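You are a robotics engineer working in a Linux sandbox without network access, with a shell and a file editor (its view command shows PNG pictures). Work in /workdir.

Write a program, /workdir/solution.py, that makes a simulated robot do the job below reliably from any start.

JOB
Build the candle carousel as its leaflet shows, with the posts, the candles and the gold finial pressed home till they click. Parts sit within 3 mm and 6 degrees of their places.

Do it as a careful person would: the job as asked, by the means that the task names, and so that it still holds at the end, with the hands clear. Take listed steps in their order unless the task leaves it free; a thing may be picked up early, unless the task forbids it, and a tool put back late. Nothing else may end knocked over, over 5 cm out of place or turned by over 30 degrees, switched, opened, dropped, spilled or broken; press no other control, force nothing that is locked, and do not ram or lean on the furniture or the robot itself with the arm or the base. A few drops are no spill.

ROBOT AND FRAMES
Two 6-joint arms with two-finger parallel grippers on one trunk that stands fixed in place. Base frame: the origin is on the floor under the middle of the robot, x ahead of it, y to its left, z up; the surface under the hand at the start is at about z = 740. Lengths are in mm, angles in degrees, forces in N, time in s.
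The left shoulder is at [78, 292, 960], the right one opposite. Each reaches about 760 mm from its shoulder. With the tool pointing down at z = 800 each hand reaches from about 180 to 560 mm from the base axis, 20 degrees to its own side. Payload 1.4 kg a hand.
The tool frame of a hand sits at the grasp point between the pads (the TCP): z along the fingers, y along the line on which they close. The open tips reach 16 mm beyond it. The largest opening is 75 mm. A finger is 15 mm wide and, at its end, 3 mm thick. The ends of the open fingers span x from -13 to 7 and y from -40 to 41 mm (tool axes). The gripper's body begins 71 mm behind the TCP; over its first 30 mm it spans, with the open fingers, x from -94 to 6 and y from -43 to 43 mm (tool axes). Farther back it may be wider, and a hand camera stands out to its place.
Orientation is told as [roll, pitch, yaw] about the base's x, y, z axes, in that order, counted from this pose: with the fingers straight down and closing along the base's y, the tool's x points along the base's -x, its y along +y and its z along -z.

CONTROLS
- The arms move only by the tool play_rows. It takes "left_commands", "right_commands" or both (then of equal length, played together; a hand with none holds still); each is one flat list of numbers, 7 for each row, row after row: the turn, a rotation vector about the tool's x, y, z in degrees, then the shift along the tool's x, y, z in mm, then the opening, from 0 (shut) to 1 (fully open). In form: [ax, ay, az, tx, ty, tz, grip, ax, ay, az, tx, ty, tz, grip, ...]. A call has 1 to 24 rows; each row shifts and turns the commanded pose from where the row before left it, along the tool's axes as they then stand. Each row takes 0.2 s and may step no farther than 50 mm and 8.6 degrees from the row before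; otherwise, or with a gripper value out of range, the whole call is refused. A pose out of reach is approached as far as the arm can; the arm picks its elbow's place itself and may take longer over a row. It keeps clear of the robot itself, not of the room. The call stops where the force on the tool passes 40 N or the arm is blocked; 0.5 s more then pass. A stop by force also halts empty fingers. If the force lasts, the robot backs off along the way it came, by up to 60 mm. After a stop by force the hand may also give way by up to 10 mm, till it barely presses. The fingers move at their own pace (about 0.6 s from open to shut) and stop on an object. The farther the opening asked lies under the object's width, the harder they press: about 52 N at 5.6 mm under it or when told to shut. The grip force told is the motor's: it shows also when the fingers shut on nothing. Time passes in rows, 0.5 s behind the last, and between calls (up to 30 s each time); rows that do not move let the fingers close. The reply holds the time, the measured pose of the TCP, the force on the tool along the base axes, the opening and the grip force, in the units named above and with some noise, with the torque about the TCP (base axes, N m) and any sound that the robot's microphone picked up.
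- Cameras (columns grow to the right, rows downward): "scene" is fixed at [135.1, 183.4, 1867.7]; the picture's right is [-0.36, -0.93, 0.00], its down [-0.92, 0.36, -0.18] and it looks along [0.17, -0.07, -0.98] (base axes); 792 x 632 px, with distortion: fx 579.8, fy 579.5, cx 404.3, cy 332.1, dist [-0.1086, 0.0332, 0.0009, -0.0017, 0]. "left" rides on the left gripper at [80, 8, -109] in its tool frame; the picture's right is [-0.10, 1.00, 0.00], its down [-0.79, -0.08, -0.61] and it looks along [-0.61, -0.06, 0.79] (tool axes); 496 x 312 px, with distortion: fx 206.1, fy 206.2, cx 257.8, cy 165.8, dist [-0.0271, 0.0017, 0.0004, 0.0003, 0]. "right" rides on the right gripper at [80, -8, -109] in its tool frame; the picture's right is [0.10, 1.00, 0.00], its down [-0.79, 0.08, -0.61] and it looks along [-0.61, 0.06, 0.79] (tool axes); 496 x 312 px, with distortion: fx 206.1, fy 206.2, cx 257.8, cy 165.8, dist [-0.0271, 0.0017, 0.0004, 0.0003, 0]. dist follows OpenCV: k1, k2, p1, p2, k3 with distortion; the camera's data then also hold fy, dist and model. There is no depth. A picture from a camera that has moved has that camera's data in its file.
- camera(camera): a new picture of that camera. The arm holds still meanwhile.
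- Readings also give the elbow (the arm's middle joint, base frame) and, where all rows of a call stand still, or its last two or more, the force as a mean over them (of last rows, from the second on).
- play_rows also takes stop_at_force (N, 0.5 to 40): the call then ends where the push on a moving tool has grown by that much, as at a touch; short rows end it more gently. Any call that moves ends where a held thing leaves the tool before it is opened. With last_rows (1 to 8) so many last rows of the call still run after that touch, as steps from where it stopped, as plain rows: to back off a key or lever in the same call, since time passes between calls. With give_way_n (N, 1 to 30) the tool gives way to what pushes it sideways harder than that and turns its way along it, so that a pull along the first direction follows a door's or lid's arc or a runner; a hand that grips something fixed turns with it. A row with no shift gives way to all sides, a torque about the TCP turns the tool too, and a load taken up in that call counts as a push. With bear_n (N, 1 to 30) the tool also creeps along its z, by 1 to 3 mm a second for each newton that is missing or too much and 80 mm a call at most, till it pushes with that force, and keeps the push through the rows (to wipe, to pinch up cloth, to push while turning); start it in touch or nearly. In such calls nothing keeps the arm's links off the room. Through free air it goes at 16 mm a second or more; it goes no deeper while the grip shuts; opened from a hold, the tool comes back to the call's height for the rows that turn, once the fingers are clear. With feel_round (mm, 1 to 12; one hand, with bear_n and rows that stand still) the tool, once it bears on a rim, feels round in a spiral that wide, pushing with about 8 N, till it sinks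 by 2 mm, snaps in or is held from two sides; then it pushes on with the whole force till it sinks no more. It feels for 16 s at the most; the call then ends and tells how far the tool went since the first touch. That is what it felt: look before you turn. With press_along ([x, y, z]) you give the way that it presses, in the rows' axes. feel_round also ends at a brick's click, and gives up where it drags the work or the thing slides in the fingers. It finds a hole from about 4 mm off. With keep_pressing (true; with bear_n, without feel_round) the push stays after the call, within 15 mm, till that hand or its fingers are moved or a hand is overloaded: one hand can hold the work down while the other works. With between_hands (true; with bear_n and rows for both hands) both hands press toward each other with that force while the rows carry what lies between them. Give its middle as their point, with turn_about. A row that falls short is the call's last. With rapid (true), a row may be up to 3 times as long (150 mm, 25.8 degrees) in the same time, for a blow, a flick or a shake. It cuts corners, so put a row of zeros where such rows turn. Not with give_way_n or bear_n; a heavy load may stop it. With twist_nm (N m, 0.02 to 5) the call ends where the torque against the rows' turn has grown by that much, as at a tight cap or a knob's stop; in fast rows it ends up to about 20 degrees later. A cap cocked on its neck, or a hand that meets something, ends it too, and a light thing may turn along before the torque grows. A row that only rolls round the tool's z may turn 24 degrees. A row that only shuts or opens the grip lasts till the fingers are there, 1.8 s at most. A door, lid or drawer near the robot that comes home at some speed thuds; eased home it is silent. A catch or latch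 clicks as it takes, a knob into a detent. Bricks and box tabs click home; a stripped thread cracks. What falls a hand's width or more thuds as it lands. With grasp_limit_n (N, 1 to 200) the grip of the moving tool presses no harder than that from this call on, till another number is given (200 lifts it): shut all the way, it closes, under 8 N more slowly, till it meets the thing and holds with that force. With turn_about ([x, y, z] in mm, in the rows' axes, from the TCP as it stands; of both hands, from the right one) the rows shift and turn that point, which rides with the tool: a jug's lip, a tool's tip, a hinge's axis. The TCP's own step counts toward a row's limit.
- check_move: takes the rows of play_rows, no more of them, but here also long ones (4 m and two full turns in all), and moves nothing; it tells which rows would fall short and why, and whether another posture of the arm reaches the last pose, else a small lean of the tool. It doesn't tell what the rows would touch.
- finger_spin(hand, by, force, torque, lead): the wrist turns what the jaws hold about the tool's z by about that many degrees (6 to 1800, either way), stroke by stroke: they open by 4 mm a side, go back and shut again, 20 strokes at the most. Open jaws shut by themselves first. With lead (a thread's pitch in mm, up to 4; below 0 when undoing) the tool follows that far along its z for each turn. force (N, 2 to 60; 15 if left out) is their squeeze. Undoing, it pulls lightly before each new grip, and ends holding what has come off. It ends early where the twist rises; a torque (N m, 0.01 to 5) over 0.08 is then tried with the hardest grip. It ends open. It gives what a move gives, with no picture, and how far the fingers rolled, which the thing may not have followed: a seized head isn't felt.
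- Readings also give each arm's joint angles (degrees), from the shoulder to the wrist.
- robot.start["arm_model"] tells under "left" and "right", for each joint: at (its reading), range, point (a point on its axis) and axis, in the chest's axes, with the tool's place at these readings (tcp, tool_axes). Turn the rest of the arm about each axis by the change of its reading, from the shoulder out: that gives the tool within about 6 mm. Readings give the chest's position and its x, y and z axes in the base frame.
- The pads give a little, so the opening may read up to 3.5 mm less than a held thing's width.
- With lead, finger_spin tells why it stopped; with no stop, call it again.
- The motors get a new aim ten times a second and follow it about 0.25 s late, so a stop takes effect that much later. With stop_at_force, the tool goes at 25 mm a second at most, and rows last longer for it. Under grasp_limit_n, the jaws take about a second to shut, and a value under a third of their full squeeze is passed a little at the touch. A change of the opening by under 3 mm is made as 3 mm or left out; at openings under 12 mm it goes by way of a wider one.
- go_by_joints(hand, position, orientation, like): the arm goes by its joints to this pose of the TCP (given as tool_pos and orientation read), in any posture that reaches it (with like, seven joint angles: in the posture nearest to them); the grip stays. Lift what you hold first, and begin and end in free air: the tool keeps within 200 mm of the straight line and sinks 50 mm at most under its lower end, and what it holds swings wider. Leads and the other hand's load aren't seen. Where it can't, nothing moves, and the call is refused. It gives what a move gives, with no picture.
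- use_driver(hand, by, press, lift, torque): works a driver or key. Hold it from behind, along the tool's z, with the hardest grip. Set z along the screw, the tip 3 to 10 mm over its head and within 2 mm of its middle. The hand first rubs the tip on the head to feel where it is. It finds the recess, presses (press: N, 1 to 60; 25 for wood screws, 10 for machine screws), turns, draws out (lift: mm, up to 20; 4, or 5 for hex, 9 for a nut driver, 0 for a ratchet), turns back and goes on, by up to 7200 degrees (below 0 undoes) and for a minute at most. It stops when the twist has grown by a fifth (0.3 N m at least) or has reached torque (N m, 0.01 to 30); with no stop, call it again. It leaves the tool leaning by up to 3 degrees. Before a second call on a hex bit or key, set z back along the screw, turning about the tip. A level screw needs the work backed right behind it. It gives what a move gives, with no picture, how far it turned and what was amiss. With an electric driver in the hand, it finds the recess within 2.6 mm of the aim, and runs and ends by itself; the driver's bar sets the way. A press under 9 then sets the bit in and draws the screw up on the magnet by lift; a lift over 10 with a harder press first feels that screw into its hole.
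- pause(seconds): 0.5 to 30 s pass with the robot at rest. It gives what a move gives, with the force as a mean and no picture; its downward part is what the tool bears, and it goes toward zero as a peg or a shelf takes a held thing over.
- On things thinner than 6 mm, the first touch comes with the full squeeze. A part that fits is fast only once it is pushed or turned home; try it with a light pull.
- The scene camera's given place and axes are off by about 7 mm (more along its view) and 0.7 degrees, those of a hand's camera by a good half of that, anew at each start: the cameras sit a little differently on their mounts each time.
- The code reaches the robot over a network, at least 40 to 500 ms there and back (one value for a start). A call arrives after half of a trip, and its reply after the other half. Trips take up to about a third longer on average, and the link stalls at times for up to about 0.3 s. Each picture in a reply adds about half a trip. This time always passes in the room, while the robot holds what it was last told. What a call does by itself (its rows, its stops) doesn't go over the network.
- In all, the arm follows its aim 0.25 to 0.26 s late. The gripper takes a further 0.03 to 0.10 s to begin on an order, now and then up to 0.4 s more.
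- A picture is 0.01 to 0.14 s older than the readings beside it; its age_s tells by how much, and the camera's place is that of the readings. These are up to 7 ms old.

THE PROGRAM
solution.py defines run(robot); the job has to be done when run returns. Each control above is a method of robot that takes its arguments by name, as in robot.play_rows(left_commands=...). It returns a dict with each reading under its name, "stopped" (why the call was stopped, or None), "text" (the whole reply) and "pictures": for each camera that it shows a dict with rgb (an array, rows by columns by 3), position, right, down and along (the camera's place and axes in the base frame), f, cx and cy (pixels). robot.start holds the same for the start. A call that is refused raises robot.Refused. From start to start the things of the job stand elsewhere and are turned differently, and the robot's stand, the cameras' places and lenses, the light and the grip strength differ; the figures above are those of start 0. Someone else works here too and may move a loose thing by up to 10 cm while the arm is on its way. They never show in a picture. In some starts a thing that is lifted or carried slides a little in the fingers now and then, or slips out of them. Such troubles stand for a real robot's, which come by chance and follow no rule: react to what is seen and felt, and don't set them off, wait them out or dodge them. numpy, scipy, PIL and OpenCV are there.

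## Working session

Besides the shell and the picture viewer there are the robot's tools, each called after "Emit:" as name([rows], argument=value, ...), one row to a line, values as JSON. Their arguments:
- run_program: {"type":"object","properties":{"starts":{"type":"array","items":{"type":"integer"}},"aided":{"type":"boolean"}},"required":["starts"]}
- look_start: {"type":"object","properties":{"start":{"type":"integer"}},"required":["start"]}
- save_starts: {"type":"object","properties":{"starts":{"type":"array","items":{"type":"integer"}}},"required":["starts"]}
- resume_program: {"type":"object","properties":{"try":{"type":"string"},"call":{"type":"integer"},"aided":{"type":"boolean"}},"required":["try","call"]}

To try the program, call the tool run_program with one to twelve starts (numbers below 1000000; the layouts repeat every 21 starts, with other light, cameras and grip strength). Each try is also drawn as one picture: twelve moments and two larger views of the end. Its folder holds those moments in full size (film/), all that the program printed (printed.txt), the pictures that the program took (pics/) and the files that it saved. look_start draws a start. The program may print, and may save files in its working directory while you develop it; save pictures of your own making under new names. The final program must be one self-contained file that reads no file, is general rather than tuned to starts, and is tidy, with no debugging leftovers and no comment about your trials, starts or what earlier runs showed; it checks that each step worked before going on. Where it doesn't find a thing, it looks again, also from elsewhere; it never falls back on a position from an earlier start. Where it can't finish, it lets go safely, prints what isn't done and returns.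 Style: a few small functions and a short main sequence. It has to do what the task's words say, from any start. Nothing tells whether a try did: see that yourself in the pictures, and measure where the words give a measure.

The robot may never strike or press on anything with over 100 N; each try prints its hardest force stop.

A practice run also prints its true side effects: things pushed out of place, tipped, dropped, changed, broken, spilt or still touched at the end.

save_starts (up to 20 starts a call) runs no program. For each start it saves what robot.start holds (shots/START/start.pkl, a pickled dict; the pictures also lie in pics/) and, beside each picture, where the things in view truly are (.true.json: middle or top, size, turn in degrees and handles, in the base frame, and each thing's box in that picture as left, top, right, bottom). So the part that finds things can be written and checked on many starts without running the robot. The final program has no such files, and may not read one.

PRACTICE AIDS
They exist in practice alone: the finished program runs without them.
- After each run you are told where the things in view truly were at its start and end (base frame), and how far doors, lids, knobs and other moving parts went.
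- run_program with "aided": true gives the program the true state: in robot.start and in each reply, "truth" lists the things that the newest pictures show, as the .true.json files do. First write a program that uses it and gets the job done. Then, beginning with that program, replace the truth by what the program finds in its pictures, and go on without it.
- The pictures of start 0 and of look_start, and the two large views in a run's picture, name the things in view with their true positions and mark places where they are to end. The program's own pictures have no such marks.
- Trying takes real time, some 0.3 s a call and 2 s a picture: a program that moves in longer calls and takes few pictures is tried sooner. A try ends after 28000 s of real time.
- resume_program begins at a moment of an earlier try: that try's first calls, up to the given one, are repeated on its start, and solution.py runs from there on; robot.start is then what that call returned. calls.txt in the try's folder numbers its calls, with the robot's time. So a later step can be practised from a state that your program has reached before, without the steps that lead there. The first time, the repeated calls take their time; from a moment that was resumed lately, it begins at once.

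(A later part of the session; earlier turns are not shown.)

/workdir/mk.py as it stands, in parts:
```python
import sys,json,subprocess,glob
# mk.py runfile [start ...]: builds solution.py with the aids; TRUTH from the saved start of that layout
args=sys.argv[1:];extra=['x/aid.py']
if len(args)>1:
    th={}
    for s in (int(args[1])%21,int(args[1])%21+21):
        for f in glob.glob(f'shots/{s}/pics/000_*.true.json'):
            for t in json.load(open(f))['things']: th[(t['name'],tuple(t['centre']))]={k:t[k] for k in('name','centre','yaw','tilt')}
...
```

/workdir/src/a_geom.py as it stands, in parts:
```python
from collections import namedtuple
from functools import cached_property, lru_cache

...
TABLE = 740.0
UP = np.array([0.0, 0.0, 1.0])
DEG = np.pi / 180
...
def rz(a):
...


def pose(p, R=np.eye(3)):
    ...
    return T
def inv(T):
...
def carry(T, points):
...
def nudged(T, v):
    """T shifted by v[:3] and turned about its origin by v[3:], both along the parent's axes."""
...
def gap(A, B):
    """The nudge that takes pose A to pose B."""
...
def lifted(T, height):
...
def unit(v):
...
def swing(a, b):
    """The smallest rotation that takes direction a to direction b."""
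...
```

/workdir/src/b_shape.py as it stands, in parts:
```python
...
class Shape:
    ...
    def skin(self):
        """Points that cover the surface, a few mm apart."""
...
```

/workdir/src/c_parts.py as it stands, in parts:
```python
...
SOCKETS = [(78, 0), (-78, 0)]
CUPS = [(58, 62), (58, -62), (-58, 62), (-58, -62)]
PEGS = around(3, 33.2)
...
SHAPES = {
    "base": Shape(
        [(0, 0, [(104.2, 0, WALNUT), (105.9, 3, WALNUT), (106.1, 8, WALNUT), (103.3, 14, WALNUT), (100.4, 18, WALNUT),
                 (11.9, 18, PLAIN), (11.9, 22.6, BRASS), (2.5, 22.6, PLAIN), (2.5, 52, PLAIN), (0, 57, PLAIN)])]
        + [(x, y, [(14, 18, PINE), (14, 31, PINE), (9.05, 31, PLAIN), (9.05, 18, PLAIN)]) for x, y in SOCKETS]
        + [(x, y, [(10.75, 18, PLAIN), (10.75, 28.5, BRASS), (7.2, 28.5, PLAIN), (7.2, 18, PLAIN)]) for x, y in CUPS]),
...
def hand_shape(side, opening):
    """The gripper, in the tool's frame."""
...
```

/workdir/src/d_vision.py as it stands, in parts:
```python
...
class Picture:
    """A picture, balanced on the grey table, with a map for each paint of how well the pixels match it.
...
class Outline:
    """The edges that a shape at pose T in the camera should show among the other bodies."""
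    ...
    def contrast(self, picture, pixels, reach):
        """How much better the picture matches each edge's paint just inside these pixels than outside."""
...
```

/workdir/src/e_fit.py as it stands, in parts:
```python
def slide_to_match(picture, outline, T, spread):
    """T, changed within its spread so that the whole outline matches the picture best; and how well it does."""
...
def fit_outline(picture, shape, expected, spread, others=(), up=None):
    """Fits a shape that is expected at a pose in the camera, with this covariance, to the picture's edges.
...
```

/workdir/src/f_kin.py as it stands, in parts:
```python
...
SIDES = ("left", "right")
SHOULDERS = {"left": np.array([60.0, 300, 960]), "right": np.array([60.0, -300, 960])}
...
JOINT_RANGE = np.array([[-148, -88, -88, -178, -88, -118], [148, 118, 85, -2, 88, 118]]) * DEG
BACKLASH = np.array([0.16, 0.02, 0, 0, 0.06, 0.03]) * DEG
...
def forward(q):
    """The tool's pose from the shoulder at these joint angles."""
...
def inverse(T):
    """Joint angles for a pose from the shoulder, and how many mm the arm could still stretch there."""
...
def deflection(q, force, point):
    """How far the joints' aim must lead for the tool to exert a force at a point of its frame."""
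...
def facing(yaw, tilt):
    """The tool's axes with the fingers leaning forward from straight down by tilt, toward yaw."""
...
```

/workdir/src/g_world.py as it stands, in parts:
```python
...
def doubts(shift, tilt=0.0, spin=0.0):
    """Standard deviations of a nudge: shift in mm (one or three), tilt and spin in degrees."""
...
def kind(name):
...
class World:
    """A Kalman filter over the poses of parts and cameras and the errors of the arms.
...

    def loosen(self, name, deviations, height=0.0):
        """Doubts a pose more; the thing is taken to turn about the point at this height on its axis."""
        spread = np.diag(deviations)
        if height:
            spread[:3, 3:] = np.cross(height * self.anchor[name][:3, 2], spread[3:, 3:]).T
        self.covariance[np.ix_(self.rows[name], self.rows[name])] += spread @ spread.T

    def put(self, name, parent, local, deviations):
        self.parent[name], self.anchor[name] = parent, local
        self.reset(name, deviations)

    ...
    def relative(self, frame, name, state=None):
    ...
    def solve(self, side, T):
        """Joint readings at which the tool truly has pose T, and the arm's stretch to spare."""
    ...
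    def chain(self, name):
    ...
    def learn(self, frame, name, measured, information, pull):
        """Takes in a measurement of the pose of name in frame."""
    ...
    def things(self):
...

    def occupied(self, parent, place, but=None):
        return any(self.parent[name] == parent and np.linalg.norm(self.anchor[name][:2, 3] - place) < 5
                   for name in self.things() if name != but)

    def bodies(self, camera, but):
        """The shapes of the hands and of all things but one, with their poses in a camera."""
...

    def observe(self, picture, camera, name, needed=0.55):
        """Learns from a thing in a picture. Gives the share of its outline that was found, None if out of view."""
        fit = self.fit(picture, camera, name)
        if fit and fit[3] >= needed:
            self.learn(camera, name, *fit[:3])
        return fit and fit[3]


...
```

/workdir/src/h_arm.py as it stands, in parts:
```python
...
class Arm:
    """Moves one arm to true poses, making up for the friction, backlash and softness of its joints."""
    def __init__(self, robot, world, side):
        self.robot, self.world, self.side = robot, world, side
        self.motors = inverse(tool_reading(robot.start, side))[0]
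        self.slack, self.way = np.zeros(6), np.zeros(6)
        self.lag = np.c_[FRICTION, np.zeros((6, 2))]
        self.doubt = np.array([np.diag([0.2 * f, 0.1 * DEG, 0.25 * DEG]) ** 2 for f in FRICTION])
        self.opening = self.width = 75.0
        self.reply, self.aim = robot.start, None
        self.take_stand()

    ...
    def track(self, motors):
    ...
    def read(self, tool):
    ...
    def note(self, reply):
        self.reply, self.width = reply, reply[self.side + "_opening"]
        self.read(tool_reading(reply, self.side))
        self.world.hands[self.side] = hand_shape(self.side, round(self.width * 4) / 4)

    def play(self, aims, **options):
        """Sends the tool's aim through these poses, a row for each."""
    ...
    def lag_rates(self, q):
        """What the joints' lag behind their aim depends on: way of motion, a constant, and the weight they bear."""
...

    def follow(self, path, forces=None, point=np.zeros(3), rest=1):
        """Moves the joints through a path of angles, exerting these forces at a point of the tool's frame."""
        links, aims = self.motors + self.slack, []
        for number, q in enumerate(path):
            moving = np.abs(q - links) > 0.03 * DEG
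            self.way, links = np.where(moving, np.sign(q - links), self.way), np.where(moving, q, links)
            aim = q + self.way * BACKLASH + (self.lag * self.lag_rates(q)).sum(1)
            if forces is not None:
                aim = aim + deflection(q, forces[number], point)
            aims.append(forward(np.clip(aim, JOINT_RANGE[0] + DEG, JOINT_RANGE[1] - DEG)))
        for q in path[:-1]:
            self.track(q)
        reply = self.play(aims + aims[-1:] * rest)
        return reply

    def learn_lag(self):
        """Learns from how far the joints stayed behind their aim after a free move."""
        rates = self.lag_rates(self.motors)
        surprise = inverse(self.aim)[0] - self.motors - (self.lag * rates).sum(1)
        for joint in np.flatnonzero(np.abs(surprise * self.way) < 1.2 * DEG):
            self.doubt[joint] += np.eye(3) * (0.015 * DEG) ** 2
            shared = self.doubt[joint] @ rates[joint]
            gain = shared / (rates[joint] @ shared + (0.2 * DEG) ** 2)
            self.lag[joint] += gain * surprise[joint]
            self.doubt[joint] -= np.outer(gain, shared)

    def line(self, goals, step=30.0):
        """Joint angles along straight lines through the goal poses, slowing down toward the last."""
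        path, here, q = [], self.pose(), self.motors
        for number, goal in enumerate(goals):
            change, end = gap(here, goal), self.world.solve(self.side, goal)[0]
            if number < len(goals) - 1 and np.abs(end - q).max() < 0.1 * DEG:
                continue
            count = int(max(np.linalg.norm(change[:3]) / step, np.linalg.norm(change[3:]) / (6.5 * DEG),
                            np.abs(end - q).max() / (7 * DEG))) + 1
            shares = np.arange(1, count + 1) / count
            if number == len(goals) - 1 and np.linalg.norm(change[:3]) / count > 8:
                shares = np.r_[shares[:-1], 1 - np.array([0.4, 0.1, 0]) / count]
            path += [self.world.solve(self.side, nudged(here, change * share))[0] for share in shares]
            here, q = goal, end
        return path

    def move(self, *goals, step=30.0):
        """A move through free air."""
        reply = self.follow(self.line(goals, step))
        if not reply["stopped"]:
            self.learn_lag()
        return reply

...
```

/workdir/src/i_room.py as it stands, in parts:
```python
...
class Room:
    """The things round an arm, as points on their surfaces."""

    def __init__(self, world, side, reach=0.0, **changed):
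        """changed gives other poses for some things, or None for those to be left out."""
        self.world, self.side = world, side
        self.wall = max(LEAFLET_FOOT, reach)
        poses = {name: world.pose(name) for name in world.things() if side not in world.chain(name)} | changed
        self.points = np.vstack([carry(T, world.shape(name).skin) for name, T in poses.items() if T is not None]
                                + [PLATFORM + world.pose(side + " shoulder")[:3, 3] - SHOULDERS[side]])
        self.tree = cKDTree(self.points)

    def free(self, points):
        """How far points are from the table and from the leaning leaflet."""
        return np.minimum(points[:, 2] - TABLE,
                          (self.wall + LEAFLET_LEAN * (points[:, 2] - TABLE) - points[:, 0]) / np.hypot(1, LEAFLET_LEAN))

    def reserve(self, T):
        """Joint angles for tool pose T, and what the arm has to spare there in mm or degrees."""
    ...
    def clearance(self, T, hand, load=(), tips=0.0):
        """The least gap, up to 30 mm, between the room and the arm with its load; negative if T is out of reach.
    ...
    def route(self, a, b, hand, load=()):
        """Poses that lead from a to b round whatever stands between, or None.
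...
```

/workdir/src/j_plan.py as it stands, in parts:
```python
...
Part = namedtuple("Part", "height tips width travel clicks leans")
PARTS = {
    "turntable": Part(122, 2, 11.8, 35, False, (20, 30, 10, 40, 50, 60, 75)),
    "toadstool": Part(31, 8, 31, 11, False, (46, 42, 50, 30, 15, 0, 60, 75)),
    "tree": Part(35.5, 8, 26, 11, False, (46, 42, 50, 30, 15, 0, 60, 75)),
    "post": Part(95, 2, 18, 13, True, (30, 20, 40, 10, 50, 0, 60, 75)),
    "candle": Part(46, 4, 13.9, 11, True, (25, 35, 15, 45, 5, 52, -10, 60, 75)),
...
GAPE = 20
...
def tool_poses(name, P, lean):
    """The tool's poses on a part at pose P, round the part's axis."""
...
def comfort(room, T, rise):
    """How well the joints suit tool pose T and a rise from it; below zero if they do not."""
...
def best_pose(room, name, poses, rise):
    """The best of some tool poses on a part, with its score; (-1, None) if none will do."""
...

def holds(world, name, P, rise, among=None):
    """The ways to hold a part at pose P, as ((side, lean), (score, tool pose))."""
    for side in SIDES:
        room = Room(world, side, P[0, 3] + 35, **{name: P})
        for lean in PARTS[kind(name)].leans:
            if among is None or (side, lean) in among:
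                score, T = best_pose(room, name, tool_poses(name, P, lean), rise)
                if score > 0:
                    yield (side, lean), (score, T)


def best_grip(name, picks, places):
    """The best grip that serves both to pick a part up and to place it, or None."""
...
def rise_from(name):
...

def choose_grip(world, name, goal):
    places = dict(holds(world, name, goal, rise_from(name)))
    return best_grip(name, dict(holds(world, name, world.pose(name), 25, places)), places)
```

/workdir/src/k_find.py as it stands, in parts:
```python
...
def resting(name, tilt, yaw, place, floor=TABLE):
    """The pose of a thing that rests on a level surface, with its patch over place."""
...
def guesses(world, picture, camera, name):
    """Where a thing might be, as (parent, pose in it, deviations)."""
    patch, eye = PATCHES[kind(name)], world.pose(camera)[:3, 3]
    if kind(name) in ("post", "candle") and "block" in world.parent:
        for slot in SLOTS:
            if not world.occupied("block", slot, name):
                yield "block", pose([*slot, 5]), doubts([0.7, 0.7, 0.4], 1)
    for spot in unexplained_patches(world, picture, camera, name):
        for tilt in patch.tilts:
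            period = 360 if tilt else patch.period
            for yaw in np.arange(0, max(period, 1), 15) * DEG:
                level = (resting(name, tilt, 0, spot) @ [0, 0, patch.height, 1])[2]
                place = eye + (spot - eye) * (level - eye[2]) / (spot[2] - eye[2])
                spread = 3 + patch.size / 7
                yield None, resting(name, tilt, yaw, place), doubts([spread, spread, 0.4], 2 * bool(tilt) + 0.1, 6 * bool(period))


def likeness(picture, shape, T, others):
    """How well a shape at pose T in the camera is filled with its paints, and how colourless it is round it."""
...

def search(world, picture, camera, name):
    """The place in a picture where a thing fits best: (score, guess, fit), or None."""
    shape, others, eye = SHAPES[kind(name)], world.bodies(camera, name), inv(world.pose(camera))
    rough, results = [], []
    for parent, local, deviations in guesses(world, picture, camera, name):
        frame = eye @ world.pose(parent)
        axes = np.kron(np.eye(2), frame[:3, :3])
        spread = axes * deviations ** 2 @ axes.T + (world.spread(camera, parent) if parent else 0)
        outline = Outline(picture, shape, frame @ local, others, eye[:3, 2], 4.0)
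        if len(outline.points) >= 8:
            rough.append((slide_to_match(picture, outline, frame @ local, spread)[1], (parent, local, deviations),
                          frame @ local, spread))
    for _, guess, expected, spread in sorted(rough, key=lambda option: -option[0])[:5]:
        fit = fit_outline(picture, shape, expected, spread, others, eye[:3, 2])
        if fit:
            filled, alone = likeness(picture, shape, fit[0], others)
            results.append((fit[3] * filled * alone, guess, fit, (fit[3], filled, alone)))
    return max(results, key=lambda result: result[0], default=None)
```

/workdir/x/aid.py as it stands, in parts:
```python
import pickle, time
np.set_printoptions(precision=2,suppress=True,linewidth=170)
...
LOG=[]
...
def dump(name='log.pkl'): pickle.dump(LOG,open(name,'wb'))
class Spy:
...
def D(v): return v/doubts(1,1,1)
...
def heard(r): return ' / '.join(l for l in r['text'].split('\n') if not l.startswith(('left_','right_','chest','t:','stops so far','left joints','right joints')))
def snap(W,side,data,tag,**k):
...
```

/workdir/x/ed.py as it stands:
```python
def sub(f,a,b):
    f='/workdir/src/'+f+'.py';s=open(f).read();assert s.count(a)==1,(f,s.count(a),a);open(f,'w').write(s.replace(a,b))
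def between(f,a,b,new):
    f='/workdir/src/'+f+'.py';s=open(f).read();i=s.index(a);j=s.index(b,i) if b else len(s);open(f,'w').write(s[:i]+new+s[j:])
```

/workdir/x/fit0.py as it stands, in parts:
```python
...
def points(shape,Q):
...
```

```bash
cd /workdir && python3 - <<'E'
exec(open('/workdir/x/ed.py').read())
# ---- world
sub('g_world','''    def occupied(self, parent, place, but=None):
        return any(self.parent[name] == parent and np.linalg.norm(self.anchor[name][:2, 3] - place) < 5
                   for name in self.things() if name != but)
''','''    def children(self, parent):
        return [name for name in self.things() if self.parent[name] == parent]

    def occupied(self, parent, place):
        return any(np.linalg.norm(self.anchor[name][:3, 3] - place) < 8 for name in self.children(parent))

    def forget(self, name):
        for child in self.children(name):
            self.forget(child)
        del self.parent[name]
''')
between('g_world','    def loosen(','    def put(','''    def loosen(self, name, deviations, pivot=np.zeros(3)):
        """Doubts a pose more; the thing is taken to turn about the pivot, given from its own origin."""
        spread = np.diag(deviations)
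        spread[:3, 3:] = np.cross(pivot, spread[3:, 3:]).T
        self.covariance[np.ix_(self.rows[name], self.rows[name])] += spread @ spread.T

''')
between('g_world','    def observe(','PLAY = ','''    def allow_slip(self, name):
        """Doubts a thing's pose by as much as it may have slid since it was last seen."""
        if self.parent.get(name) in SIDES and name not in SIDES:
            self.loosen(name, np.r_[4, 0.3, 4, np.array([1, 6, 1]) * DEG], -self.anchor[name][:3, 3])
        elif self.parent[name] is None:
            self.loosen(name, doubts([3, 3, 0], 0, 3))
        elif name == "turntable":
            self.loosen(name, doubts(0.1, 0.8, 3))

    def observe(self, picture, camera, name):
        """Learns from a thing in a picture. Gives the share of its outline that was found, None if out of view."""
        firm, spread = self.covariance.copy(), self.spread(camera, name)
        self.allow_slip(name)
        fit = self.fit(picture, camera, name)
        if fit and fit[3] >= FOUND:
            off = gap(fit[0], self.relative(camera, name))
            if evidence(off, self.spread(camera, name), *fit[1:3]) < evidence(off, spread, *fit[1:3]) + 2:
                self.covariance = firm
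            self.learn(camera, name, *fit[:3])
        else:
            self.covariance = firm
        return fit and fit[3]


def evidence(off, spread, information, pull):
    """How well a measurement agrees with a belief that lies off from it by so much, as a logarithm."""
    blend, slope = np.eye(6) + spread @ information, pull - information @ off
    return (pull + slope) @ off / 2 + (slope @ np.linalg.solve(blend, spread @ slope) - np.linalg.slogdet(blend)[1]) / 2


FOUND = 0.45
''')
# ---- arm
between('h_arm','    def follow(','    def line(','''    def follow(self, path, forces=None, point=np.zeros(3), rest=1):
        """Moves the joints through a path of angles, exerting these forces at a point of the tool's frame."""
        links, slack, aims = self.motors + self.slack, self.slack, []
        self.way = np.zeros(6)
        for number, q in enumerate(path):
            moving = np.abs(q - links) > 0.1 * DEG
            self.way, links = np.where(moving, np.sign(q - links), self.way), np.where(moving, q, links)
            aim = q + np.where(self.way, self.way * BACKLASH, -slack) + (self.lag * self.lag_rates(q)).sum(1)
            if forces is not None:
                aim += deflection(q, forces[number], point)
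            aims.append(forward(np.clip(aim, JOINT_RANGE[0] + DEG, JOINT_RANGE[1] - DEG)))
            self.track(links - np.where(self.way, -self.way * BACKLASH, slack))
        return self.play(aims + aims[-1:] * rest)

    def learn_lag(self):
        """Learns from how far the joints stayed behind their aim after a free move."""
        rates = self.lag_rates(self.motors)
        surprise = inverse(self.aim)[0] - self.motors - (self.lag * rates).sum(1)
        for joint in np.flatnonzero((self.way != 0) & (np.abs(surprise) < 1.2 * DEG)):
            self.doubt[joint] += np.eye(3) * (0.015 * DEG) ** 2
            shared = self.doubt[joint] @ rates[joint]
            gain = shared / (rates[joint] @ shared + (0.2 * DEG) ** 2)
            self.lag[joint] += gain * surprise[joint]
            self.doubt[joint] -= np.outer(gain, shared)

''')
sub('h_arm','''        self.reply, self.width = reply, reply[self.side + "_opening"]
''','''        self.reply, self.width = reply, reply[self.side + "_opening"]
        self.clicked |= any(sound in line for line in reply["text"].splitlines() if line.startswith("heard")
                            for sound in ("snap", "click"))
''')
sub('h_arm','self.reply, self.aim = robot.start, None','self.reply, self.aim, self.clicked = robot.start, None, False')
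sub('h_arm','''        if not reply["stopped"]:
            self.learn_lag()''','''        self.learn_lag()''')
# ---- room
sub('i_room','''    def __init__(self, world, side, reach=0.0, **changed):''','''    def __init__(self, world, side, reach=0.0, floor=TABLE, changed=None):''')
sub('i_room','''        self.world, self.side = world, side
''','''        self.world, self.side, self.floor = world, side, floor
''')
sub('i_room','if side not in world.chain(name)} | changed','if side not in world.chain(name)} | (changed or {})')
sub('i_room','np.minimum(points[:, 2] - TABLE,','np.minimum(points[:, 2] - self.floor,')
sub('i_room','''changed gives other poses for some things, or None for those to be left out.''','''reach: the leaflet stands beyond this x. changed: other poses for some things.''')
sub('i_room','for name, T in poses.items() if T is not None]','for name, T in poses.items()]')
sub('j_plan','def holds(world, name, P, rise, among=None):','def holds(world, name, P, rise, among=None, changed=None):')
sub('j_plan','Room(world, side, P[0, 3] + 35, **{name: P})','Room(world, side, P[0, 3] + 35, changed=(changed or {}) | {name: P})')
sub('j_plan','''PARTS = {
''','''PARTS = {
    "base": Part(43, 4, 5, 0, False, (30, 20, 40, 10, 50)),
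''')
between('j_plan','def choose_grip',None,'''def choose_grip(world, name, goal):
    places = dict(holds(world, name, goal, rise_from(name)))
    return best_grip(name, dict(holds(world, name, world.pose(name), 25, places)), places)


def free_spots(world, name, radius):
    """Places on the table with so much room round them, the handiest first."""
    others = cKDTree(np.vstack([carry(world.pose(other), world.shape(other).skin)[:, :2]
                                for other in world.things() if name not in world.chain(other)]))
    spots = np.mgrid[300:561:20, -300:461:20].reshape(2, -1).T
    spots, chosen = spots[others.query(spots)[0] > radius], []
    for spot in sorted(spots, key=lambda spot: np.hypot(2 * (spot[0] - 400), spot[1] - world.pose("base")[1, 3])):
        if all(np.linalg.norm(spot - other) > 70 for other in chosen):
            chosen.append(spot)
    return chosen


def choose_relay(world, name, goal):
    """A grip and a pose on the table that lead to a better grip for the goal, or None."""
    picks, places = dict(holds(world, name, world.pose(name), 25)), dict(holds(world, name, goal, rise_from(name)))
    patch, best = PATCHES[kind(name)], (0, None)
    for spot in free_spots(world, name, min(SHAPES[kind(name)].radius, 60) + 40)[:8] if picks and places else ():
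        for tilt in patch.tilts:
            for yaw in range(0, 360 if tilt else patch.period or 1, 45):
                P = resting(name, tilt, yaw * DEG, spot)
                there = dict(holds(world, name, P, 25, picks | places))
                first, second = best_grip(name, picks, there), best_grip(name, there, places)
                if first and second and min(first.score, second.score) > best[0]:
                    best = min(first.score, second.score), (first, P)
        if best[0] > GOOD_GRIP:
            break
    return best[1]


def buildable(world, P):
    """Whether the hands can bring the parts to their seats on a base at pose P."""
    changed = {"base": P}
    for names, parent, seats in STEPS:
        for name, seat in zip(names, sorted(seats, key=lambda seat: -carry(changed[parent], seat)[0])):
            goal = changed[parent] @ pose(seat)
            if parent == "base" and all(score < 52 for _, (score, _) in holds(world, name, goal, rise_from(name), None, changed)):
                return False
            changed[name] = goal
    return True


def choose_base_pose(world):
    """The nearest pose of the base at which the carousel can be built, or None."""
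    P = world.pose("base")
    others = cKDTree(np.vstack([carry(world.pose(name), world.shape(name).skin)[:, :2]
                                for name in world.things() if "base" not in world.chain(name)]))
    moves = [np.array([x, y, 0, 0, 0, angle * DEG]) for x in range(0, -141, -20) for y in range(-80, 81, 20)
             for angle in (0, -22, 22, -45, 45)]
    for move in sorted(moves, key=lambda move: np.hypot(np.linalg.norm(move[:2]) / 45, move[5] / (28 * DEG)))[1:]:
        if others.query(P[:2, 3] + np.outer([0.5, 1], move[:2]))[0].min() > 120 \\
                and buildable(world, nudged(P, move)) and buildable(world, nudged(P, 0.7 * move)):
            return nudged(P, move)
    return None


GOOD_GRIP = 85
STEPS = [
    (["turntable"], "base", [(0, 0, 22.6)]),
    (["toadstool 1", "toadstool 2", "tree"], "turntable", [(x, y, 6) for x, y in PEGS]),
    (["post 1", "post 2"], "base", [(x, y, 18) for x, y in SOCKETS]),
    (["candle 1", "candle 2", "candle 3", "candle 4"], "base", [(x, y, 20) for x, y in CUPS]),
    (["bridge"], "base", [(0, 0, 148)]),
    (["fan"], "turntable", [(0, 0, 145)]),
    (["finial"], "turntable", [(0, 0, 169)]),
]
''')
sub('k_find','if not world.occupied("block", slot, name):','if not world.occupied("block", (*slot, 5)):')
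sub('k_find','''    if kind(name) in ("post", "candle") and "block" in world.parent:''','''    if kind(name) in ("post", "candle") and "block" in world.parent and camera != "scene camera":''')
between('k_find','def search(',None,'''def search(world, picture, camera, name):
    """Looks for a thing all over a picture, and takes it into the world if it is found."""
    shape, others, eye = SHAPES[kind(name)], world.bodies(camera, name), inv(world.pose(camera))
    rough, best = [], (0, None, None)
    for parent, local, deviations in guesses(world, picture, camera, name):
        frame = eye @ world.pose(parent)
        axes = np.kron(np.eye(2), frame[:3, :3])
        spread = axes * deviations ** 2 @ axes.T + (world.spread(camera, parent) if parent else 0)
        outline = Outline(picture, shape, frame @ local, others, eye[:3, 2], 4.0)
        if len(outline.points) >= 8:
            rough.append((slide_to_match(picture, outline, frame @ local, spread)[1], (parent, local, deviations),
                          frame @ local, spread))
    for _, guess, expected, spread in sorted(rough, key=lambda option: -option[0])[:6]:
        fit = fit_outline(picture, shape, expected, spread, others, eye[:3, 2])
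        if fit:
            best = max(best, (fit[3] * np.prod(likeness(picture, shape, fit[0], others)), guess, fit),
                       key=lambda option: option[0])
    score, guess, fit = best
    if score > SURE:
        parent, local, deviations = guess
        world.put(name, parent, local, deviations if parent else deviations * [20, 20, 1, 1, 1, 3])
        world.learn(camera, name, *fit[:3])
    return score


def find_pegs(world, picture, camera):
    """Finds how the turntable is turned, from its pegs."""
    scores, T = [], world.relative(camera, "turntable")
    angles, others = np.arange(0, 120, 3) * DEG, world.bodies(camera, "turntable")
    for angle in angles:
        outline = Outline(picture, SHAPES["turntable"], T @ pose([0, 0, 0], rz(angle)), others, spacing=1.5)
        pegs = abs(np.hypot(*outline.points[:, :2].T) - 33) < 5
        scores.append(outline.contrast(picture, outline.pixels[:, None], 1.3)[pegs].sum() / (pegs.sum() + 10))
    local = world.relative(world.parent["turntable"], "turntable") @ pose([0, 0, 0], rz(angles[np.argmax(scores)]))
    world.put("turntable", world.parent["turntable"], local, doubts(0.3, 0.5, 2.5))
    return np.array(scores)


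SURE = 0.36
''')
E
cat > src/l_shop.py <<'E'


# ---------------------------------------------------------------- looking round

class Trouble(Exception):
    """A step did not go as planned."""


def log(*words):
    print(*words, flush=True)


BIG = ["base", "block", "fan", "turntable", "bridge"]
THINGS = BIG + ["toadstool 1", "toadstool 2", "tree", "finial", "post 1", "post 2"] + [f"candle {k}" for k in range(1, 5)]
LOOKOUTS = [(440, 230), (480, -200), (400, 450), (330, 30), (560, 40), (330, -400), (570, 400), (570, -380), (260, 280)]
SAFE_HEIGHT = TABLE + 190


class Shop:
    """The robot at the table, with what it knows."""

    def __init__(self, robot):
        self.robot, self.world = robot, World(robot.start)
        self.arms = {side: Arm(robot, self.world, side) for side in SIDES}
        self.mounted, self.parked, self.hands_seen = [], set(), set()

    def travel(self, side, T, floor=TABLE, step=30.0):
        """Takes a hand and what it holds to pose T, round everything else."""
        world, arm = self.world, self.arms[side]
        held = world.children(side)
        load = carry(world.relative(side, held[0]), world.shape(held[0]).skin[::3]) if held else ()
        room = Room(world, side, max(T[0, 3], arm.pose()[0, 3]) + 35, floor)
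        way = room.route(arm.pose(), T, hand_shape(side, round(max(arm.opening, arm.width))), load)
        if not way:
            raise Trouble(f"the {side} hand has no free way")
        self.parked.discard(side)
        reply = arm.move(*way, step=step)
        log('   travel', side, len(way), 'err', gap(T, arm.pose())[:3], 't', reply['t'], heard(reply))
        if reply["stopped"] or np.linalg.norm(gap(T, arm.pose())[:3]) > 25:
            raise Trouble(f"the {side} hand did not arrive")

    def park(self, *sides):
        for side in sides:
            if side not in self.parked:
                bearing = (60 if side == "left" else -60) * DEG
                self.travel(side, pose(SHOULDERS[side] + rz(bearing) @ [290, 0, 75], facing(bearing, 15 * DEG)))
                self.parked.add(side)

    def use(self, side):
        """Clears the table for one arm."""
        self.park(*(other for other in SIDES if other != side))
        return self.arms[side]

    def view(self, point, distance, floor=TABLE):
        """Points one hand's camera at a place from about this distance. Gives that hand's side."""
        options = []
        for side in SIDES:
            room, hand = Room(self.world, side, 0, floor), hand_shape(side, 75)
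            bearing = np.arctan2(*(point - SHOULDERS[side])[1::-1])
            for tilt, aside, farther in product((0, 12, 25, 40), (0, -25, 25, -50, 50), (1, 1.2, 1.5)):
                R, ray = (facing(bearing + aside * DEG, angle * DEG) for angle in (tilt, tilt + 20))
                T = pose(point - farther * distance * ray[:, 2] - R @ self.world.stated_mount[side][:3, 3], R)
                cost = abs(tilt - 20) + abs(aside) / 2 + 100 * farther + np.linalg.norm(point - SHOULDERS[side]) / 5
                options.append((cost, room, hand, T))
        for _, room, hand, T in sorted(options, key=lambda option: option[0]):
            if room.reserve(T)[1] > 8 and room.clearance(T, hand) > 22:
                self.use(room.side).opening = 75
                self.travel(room.side, T, floor)
                return room.side
        raise Trouble("no hand can look there")

    def picture(self, side):
        """A picture from a hand's camera, or with side "scene" from the fixed one."""
        if side == "scene":
            self.data = self.robot.camera(camera=side)["pictures"][side]
            return Picture(self.data, self.world.tints[side])
        picture, state = self.arms[side].picture(), (side, round(self.arms[side].width / 12))
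        self.data = self.robot.last['pictures'][side]
        if state not in self.hands_seen:
            self.hands_seen.add(state)
            self.world.observe(picture, side + " camera", side)
        return picture

    def look(self, side, *names):
        """Brings the poses of some things up to date. Gives those that were where they should be."""
        picture, seen, out, W, cam = self.picture(side), [], [], self.world, side + ' camera'
        for name in names:
            e = W.relative(cam, name)
            found = self.world.observe(picture, side + " camera", name)
            if found is not None: out.append(f'{name} {found:.2f} d={np.linalg.norm(carry(e,W.shape(name).middle)-carry(W.relative(cam,name),W.shape(name).middle)):.1f}')
            if (found or 0) >= FOUND:
                seen.append(name)
        snap(W, side, self.data, 'look'); log('   look', len(LOG) - 1, ', '.join(out))
        return seen

    def survey(self, side):
        """Checks everything that a camera shows, and looks for what is missing or has moved."""
        world, picture, camera, out = self.world, self.picture(side), side + " camera", []
        unseen = []
        for name in THINGS:
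            if name in world.parent:
                found = world.observe(picture, camera, name)
                if found is not None: out.append(f'{name} {found:.2f}')
                if found is not None and found < FOUND and world.parent[name] is None:
                    unseen.append((name, found))
        for name, found in unseen:
            score = search(world, picture, camera, name)
            out.append(f'RE {name} {score:.2f}')
            if score < SURE and found < 0.2 and side != "scene" and not world.children(name):
                world.forget(name)
        for name in self.missing():
            out.append(f'NEW {name} {search(world, picture, camera, name):.2f}')
        snap(world, side, self.data, 'survey'); log('   survey', side, len(LOG) - 1, ', '.join(out))

    def missing(self):
        return [name for name in THINGS if name not in self.world.parent]

    def find_missing(self, first=()):
        """Looks from one place after the other until everything is found."""
        for point in [*first, *LOOKOUTS]:
            if not self.missing():
                return
            try:
                self.survey(self.view(np.r_[point[:2], TABLE], 340, SAFE_HEIGHT))
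            except Trouble as trouble:
                log(trouble)

    def take_stock(self):
        self.park(*SIDES)
        self.survey("scene")
        for point in LOOKOUTS[:2]:
            self.survey(self.view(np.r_[point, TABLE], 340, SAFE_HEIGHT))
        self.find_missing([self.world.pose("block")[:2, 3]] if "block" in self.world.parent else [])

    def inspect(self, name):
        """Looks closely at a thing that lies on its side, to be sure which way it points."""
        side = self.view(carry(self.world.pose(name), self.world.shape(name).middle), 200)
        self.world.forget(name)
        self.survey(side)
        if name not in self.world.parent:
            raise Trouble(f"the {name} is not where it was")
E
cat > src/m_work.py <<'E'


# ---------------------------------------------------------------- handling parts

class Builder(Shop):
    def neighbours(self, name):
        """The things that are fixed to the same foot as this one, the foot first."""
        foot = self.world.chain(name)[-1]
        return [other for other in THINGS if other in self.world.parent and other != name
                and self.world.chain(other)[-1] == foot and kind(other) not in ("candle", "toadstool", "tree")]

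    def reach_for(self, name, side, T):
        """Brings the open fingers round a part, to pose T as the part stands now."""
        world, arm = self.world, self.use(side)
        arm.opening, on_part = PARTS[kind(name)].width + GAPE, inv(world.pose(name)) @ T
        room, hand = Room(world, side, T[0, 3] + 35), hand_shape(side, arm.opening)
        stands = [T @ pose([0, 0, -back]) for back in (90, 70)] + [lifted(T, height) for height in (75, 55)]
        self.travel(side, max(stands, key=lambda X: min(room.clearance(X, hand), 15)))
        if name not in self.look(side, *self.neighbours(name), name):
            raise Trouble(f"the {name} is not where it was")
        self.travel(side, world.pose(name) @ on_part, step=15)
        self.look(side, *self.neighbours(name), name)
        for _ in range(3):
            off = gap(arm.pose(), world.pose(name) @ on_part)[:3] @ arm.pose()[:3, :3]
            log('   grasp err', off)
            if np.abs(off).max() < 2.2:
                break
            arm.move(world.pose(name) @ on_part)
        if np.abs(off).max() > 6:
            raise Trouble(f"the fingers did not get round the {name}")

    def close_on(self, name, side):
        world, arm, part = self.world, self.arms[side], PARTS[kind(name)]
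        r = arm.grip(0)
        log('   width', arm.width, r[side + '_grip_force'], heard(r))
        if not -4 < arm.width - part.width < 2.5:
            arm.grip(part.width + GAPE)
            raise Trouble(f"the fingers did not close on the {name}")
        L, flat = world.relative(side, name), np.array([1, 0, 1])
        R = swing(L[:3, 2], unit(L[:3, 2] * flat)) @ L[:3, :3]
        if name == "bridge":
            R = swing(R[:, 0], unit(R[:, 0] * flat)) @ R
        world.put(name, side, pose(carry(L, part.height * UP) * flat - part.height * R[:, 2], R), doubts(0))
        world.loosen(name, np.r_[0.8, 0.3, 0.8, np.array([0.5, 1.2, 0.5]) * DEG], part.height * R[:, 2])

    def check_hold(self, name, side, *others):
        """Makes sure that a part is still in the fingers, and finds how it sits there."""
        world, arm = self.world, self.arms[side]
        if arm.width < PARTS[kind(name)].width - 4.5:
            world.forget(name)
            raise Trouble(f"the {name} slipped out of the fingers")
        seen = self.look(side, *others, name)
        if name not in seen:
            for _ in range(8):
                world.allow_slip(name)
            if name not in self.look(side, name):
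                raise Trouble(f"the {name} sits badly in the fingers")
        return seen

    def take(self, name, grip):
        self.reach_for(name, grip.side, grip.pick)
        self.close_on(name, grip.side)
        arm = self.arms[grip.side]
        r = arm.move(lifted(arm.pose(), 35), step=10)
        self.check_hold(name, grip.side)
        log('   in hand', D(gap(self.world.anchor[name], self.world.relative(grip.side, name))), heard(r))

    def let_go(self, name, side, parent, local, deviations):
        """Opens the fingers on a part that now rests at a pose in its parent, and draws the hand back."""
        arm = self.arms[side]
        arm.follow([arm.motors + arm.slack])
        arm.grip(PARTS[kind(name)].width + GAPE)
        self.world.put(name, parent, local, deviations)
        room, hand, T = Room(self.world, side, arm.pose()[0, 3] + 35), self.world.hands[side], arm.pose()
        ways = [T @ pose([0, 0, -65]), lifted(T @ pose([0, 0, -35]), 35), lifted(T, 60), lifted(T, 35)]
        arm.move(max(ways, key=lambda X: min(room.clearance(nudged(T, gap(T, X) * share), hand)
                                             for share in (0.3, 0.6, 1))), step=12)

    def carrying(self, name, side, S, height, T):
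        """The tool's pose, turned as near to T as can be, that holds a part at a height over the seat S."""
        L = self.world.relative(side, name)
        R = T[:3, :3] @ L[:3, :3]
        R = swing(R[:, 2], S[:3, 2]) @ R
        if name == "bridge":
            R = swing(R[:, 0], S[:3, 0] * np.sign(S[:3, 0] @ R[:, 0])) @ R
        return pose(carry(S, height * UP), R) @ inv(L)

    def set_down(self, name, grip, P):
        """Puts the held part on the table at pose P."""
        side, arm = grip.side, self.arms[grip.side]
        self.travel(side, lifted(self.carrying(name, side, P, 0, grip.place), 25))
        self.check_hold(name, side)
        arm.follow(arm.line([lifted(self.carrying(name, side, P, 0, grip.place), -3)], 4))
        here = self.world.pose(name)
        rest = pose(np.r_[here[:2, 3], P[2, 3]], swing(here[:3, 2], P[:3, 2]) @ here[:3, :3])
        self.let_go(name, side, None, rest, doubts([4, 4, 0.4], 0.2 if P[2, 2] > 0.7 else 2, 5))
        self.look(side, name)

    def over_seat(self, name, parent, seat):
        """Where a part's foot is from its seat."""
        return self.world.relative(parent, name)[:3, 3] - seat

    def thread(self, name, side, parent, seat, rim, T):
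        """Lowers the held part past a rim that it meets at this height over its seat."""
        world, arm, shift = self.world, self.arms[side], np.zeros(3)

        def goal(height):
            return self.carrying(name, side, world.pose(parent) @ pose(seat + shift), height, T)

        def say(tag, r):
            L = world.relative(parent, name)
            log('   ', tag, 'off', self.over_seat(name, parent, seat) @ world.pose(parent)[:3, :3].T @ rz(arm.motors[0]), 'tilt', L[:2, 2] / DEG, 'yaw %.1f' % (np.arctan(L[1, 0] / L[0, 0]) / DEG) if name == 'bridge' else '', 'F', r[side + '_contact_force'], 't', r['t'], heard(r))

        for attempt in range(9):
            say('hover', arm.move(goal(rim + 7), step=6))
            self.check_hold(name, side, *self.neighbours(parent), parent)
            say('near', arm.follow(arm.line([goal(rim + 1.5)], 2)))
            say('enter', arm.follow(arm.line([goal(rim - 6)], 2)))
            if self.over_seat(name, parent, seat)[2] > rim - 3.5:
                say('push', arm.follow(arm.line([goal(rim - 14)], 3)))
            if self.over_seat(name, parent, seat)[2] < rim - 3.5:
                return
            self.check_hold(name, side, *self.neighbours(parent), parent)
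            miss = self.over_seat(name, parent, seat) * [1, 1, 0]
            say('MISS', arm.reply)
            shift = np.clip(0.5 * shift - 0.5 * miss, -2, 2) + min(attempt, 3) * 0.5 * rz(2.3 * attempt)[:, 0]
        raise Trouble(f"the {name} did not go into its seat")

    def press(self, name, side, parent, seat):
        """Pushes the held part straight down, harder and harder, till it clicks."""
        arm = self.arms[side]
        q, foot = arm.motors + arm.slack, self.world.relative(side, name)[:3, 3]
        for force in (5, 11, 17, 23, 29, 35):
            if arm.clicked:
                return
            r = arm.follow([q] * 2, [-0.7 * force * UP, -force * UP], foot, 2)
            log('    press', force, self.over_seat(name, parent, seat), r.get(side + '_mean force', r[side + '_contact_force']), r['t'], heard(r))
            if self.over_seat(name, parent, seat)[2] < -5 - 0.6 * force or arm.width < PARTS[kind(name)].width - 4.5:
                break

    def insert(self, name, grip, parent, seat):
        world, side, arm, part = self.world, grip.side, self.arms[grip.side], PARTS[kind(name)]
        arm.clicked = False
        self.travel(side, self.carrying(name, side, world.pose(parent) @ pose(seat), part.travel + 22, grip.place))
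        if "base" not in self.check_hold(name, side, *self.neighbours(parent), parent):
            log('BASE NOT SEEN')
        for rim in (part.travel, 16) if name == "bridge" else (part.travel,):
            self.thread(name, side, parent, seat, rim, grip.place)
        r = arm.follow(arm.line([self.carrying(name, side, world.pose(parent) @ pose(seat), -3, grip.place)], 4))
        log('    down', self.over_seat(name, parent, seat), r[side + '_contact_force'], heard(r))
        if part.clicks:
            self.press(name, side, parent, seat)
            arm.follow([arm.motors + arm.slack])
        R = world.relative(parent, name)[:3, :3]
        self.let_go(name, side, parent, pose(seat, swing(R[:, 2], UP) @ R), doubts([0.7, 0.7, 3], 1.5, 0.5 if name == 'bridge' else 6))
        seen = self.look(side, *self.neighbours(name), name)
        off = gap(world.anchor[name], world.relative(parent, name))
        log('   seated', name, D(off), 'clicked', arm.clicked, name in seen)
        world.put(name, parent, nudged(world.anchor[name], np.r_[0, 0, 0, 0, 0, off[5]]), doubts(0.3, 0.4, 0.3 if name == 'bridge' else 4))
        self.mounted.append(name)
        if name == "turntable":
            log('pegs', find_pegs(world, self.picture(side), side + " camera"))
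            self.look(side, "base", name)

    def spin_turntable(self, angle):
        """Turns the turntable by its shaft, by up to this angle."""
        world, strokes = self.world, []
        P, way = world.pose("turntable"), int(np.sign(angle))
        for side, lean in product(SIDES, (15, 30, 45)):
            room, hand, run = Room(world, side, P[0, 3] + 35), hand_shape(side, PARTS["turntable"].width + GAPE), []
            for T in tool_poses("turntable", P, lean)[::way]:
                score = comfort(room, T, 0)
                run = run + [(score, T)] if score > 0 and room.clearance(T, hand) > 6 else []
                part = run[-round(abs(angle) / (10 * DEG)) - 1:]
                if len(part) > 1:
                    strokes.append((10 * len(part) + min(score for score, _ in part), side, [T for _, T in part]))
        if not strokes:
            raise Trouble("no hand can turn the turntable")
        _, side, poses = max(strokes, key=lambda stroke: stroke[0])
        log('  spin', angle / DEG, side, len(poses))
        arm = self.arms[side]
        self.reach_for("turntable", side, poses[0])
        arm.grip(0)
        L, start, P = world.relative(side, "turntable"), arm.pose(), world.pose("turntable")
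        r = arm.move(*(P @ pose([0, 0, 0], rz(way * 10 * DEG * k)) @ inv(P) @ start for k in range(1, len(poses))))
        R = (inv(world.pose("base")) @ arm.pose() @ L)[:3, :3]
        log('   spun', (inv(world.pose("base")) @ arm.pose() @ L)[:3, 3], r[side + '_contact_force'], arm.width, heard(r))
        self.let_go("turntable", side, "base", pose(STEPS[0][2][0], swing(R[:, 2], UP) @ R), doubts(0.3, 0.5, 6))
        self.look(side, "base", "turntable", *world.children("turntable"), "turntable")

    def face_peg(self, name, seats):
        """Turns the turntable so that a free peg faces the arm that takes this figure."""
        P = self.world.pose("turntable")
        side = max(holds(self.world, name, self.world.pose(name), 25), default=[["left"]],
                   key=lambda way: way[1][0] - np.linalg.norm(SHOULDERS[way[0][0]] - P[:3, 3]) / 10)[0][0]
        shoulder = carry(inv(P), SHOULDERS[side])
        self.spin_turntable(min((np.angle(complex(*shoulder[:2]) / complex(*seat[:2])) for seat in seats), key=abs))

    def bring_base_near(self):
        """Slides the base by its pin to where the hands can build on it."""
        world = self.world
        for _ in range(3):
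            goal = None if buildable(world, world.pose("base")) else choose_base_pose(world)
            if goal is None:
                return
            P = world.pose("base")
            log('move base', D(gap(P, goal)))
            options = []
            for side, lean in product(SIDES, PARTS["base"].leans):
                room = Room(world, side)
                poses = [T for T in tool_poses("base", P, lean) if comfort(room, goal @ inv(P) @ T, 25) > 25]
                options.append((*best_pose(room, "base", poses, 25), side))
            score, T, side = max(options, key=lambda option: option[0])
            if score < 0:
                raise Trouble("no hand can reach the base")
            arm = self.arms[side]
            self.reach_for("base", side, T)
            arm.grip(0)
            L = world.relative(side, "base")
            path = arm.line([goal @ inv(L)], 8)
            pull = 3.5 * UP + 1.0 * unit(gap(P, goal)[:3])
            r = arm.follow(path, [pull] * len(path))
            now = arm.pose() @ L
            log('   dragged', D(gap(goal, now)), r[side + '_contact_force'], arm.width)
            self.let_go("base", side, None, pose(np.r_[now[:2, 3], TABLE], swing(now[:3, 2], UP) @ now[:3, :3]), doubts([5, 5, 0.3], 0.1, 6))
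            self.look(side, "base")

    def mount_one(self, names, parent, seats):
        """Takes the next step toward having one of these parts in one of these seats."""
        world = self.world
        self.survey("scene")
        self.find_missing()
        names = [name for name in names if name in world.parent]
        if not names or parent not in world.parent:
            raise Trouble("a part cannot be found")
        for name in names:
            if world.pose(name)[2, 2] < 0.7:
                self.inspect(name)
        seats = sorted((np.array(seat, float) for seat in seats if not world.occupied(parent, seat)),
                       key=lambda seat: -carry(world.pose(parent), seat)[0])
        on_pegs = parent == "turntable" and seats[0][0] != 0
        names, seats = (names[:1], seats) if on_pegs else (names, seats[:1])
        options = [(grip, name, seat) for name in names for seat in seats
                   for grip in [choose_grip(world, name, world.pose(parent) @ pose(seat))] if grip]
        grip, name, seat = max(options, key=lambda option: option[0].score, default=(None, names[0], seats[0]))
        log(name, grip and '%.0f %s %d' % grip[:3], 't', self.robot.last['t'])
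        if on_pegs and (not grip or grip.score < GOOD_GRIP) and not self.spun > 2:
            self.spun += 1
            return self.face_peg(name, seats)
        if grip:
            self.spun = 0
            self.take(name, grip)
            return self.insert(name, grip, parent, seat)
        relay = choose_relay(world, name, world.pose(parent) @ pose(seat))
        if not relay:
            raise Trouble(f"no hand can take the {name} to its seat")
        log('relay', relay[0][:3], relay[1][:3, 3], relay[1][:3, 2])
        self.take(name, relay[0])
        self.set_down(name, *relay)

    spun = 0

    def recover(self):
        world = self.world
        for side, arm in self.arms.items():
            if world.children(side):
                raise RuntimeError('holding')
            if side not in self.parked:
                self.survey(side)

    def build(self):
        self.take_stock()
        self.bring_base_near()
        for names, parent, seats in STEPS:
            troubles = 0
            while todo := [name for name in names if name not in self.mounted]:
                try:
                    self.mount_one(todo, parent, seats)
                except Trouble as trouble:
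                    log('TROUBLE', trouble)
                    troubles += 1
                    if troubles > 3:
                        return
                    self.recover()
        self.park(*SIDES)
E
cat > x/r6.py <<'E'
def run(robot):
    try: Builder(Spy(robot)).build()
    except Exception:
        import traceback;traceback.print_exc(file=sys.stdout)
    finally: dump()
E
sed -i 's/^import pickle, time/import pickle, time, sys/' x/aid.py
sed -i 's/^from functools import cached_property, lru_cache/&\nfrom itertools import product/' src/a_geom.py
python3 mk.py x/r6.py && python3 -c "import solution"
```

```text
(no output)
```

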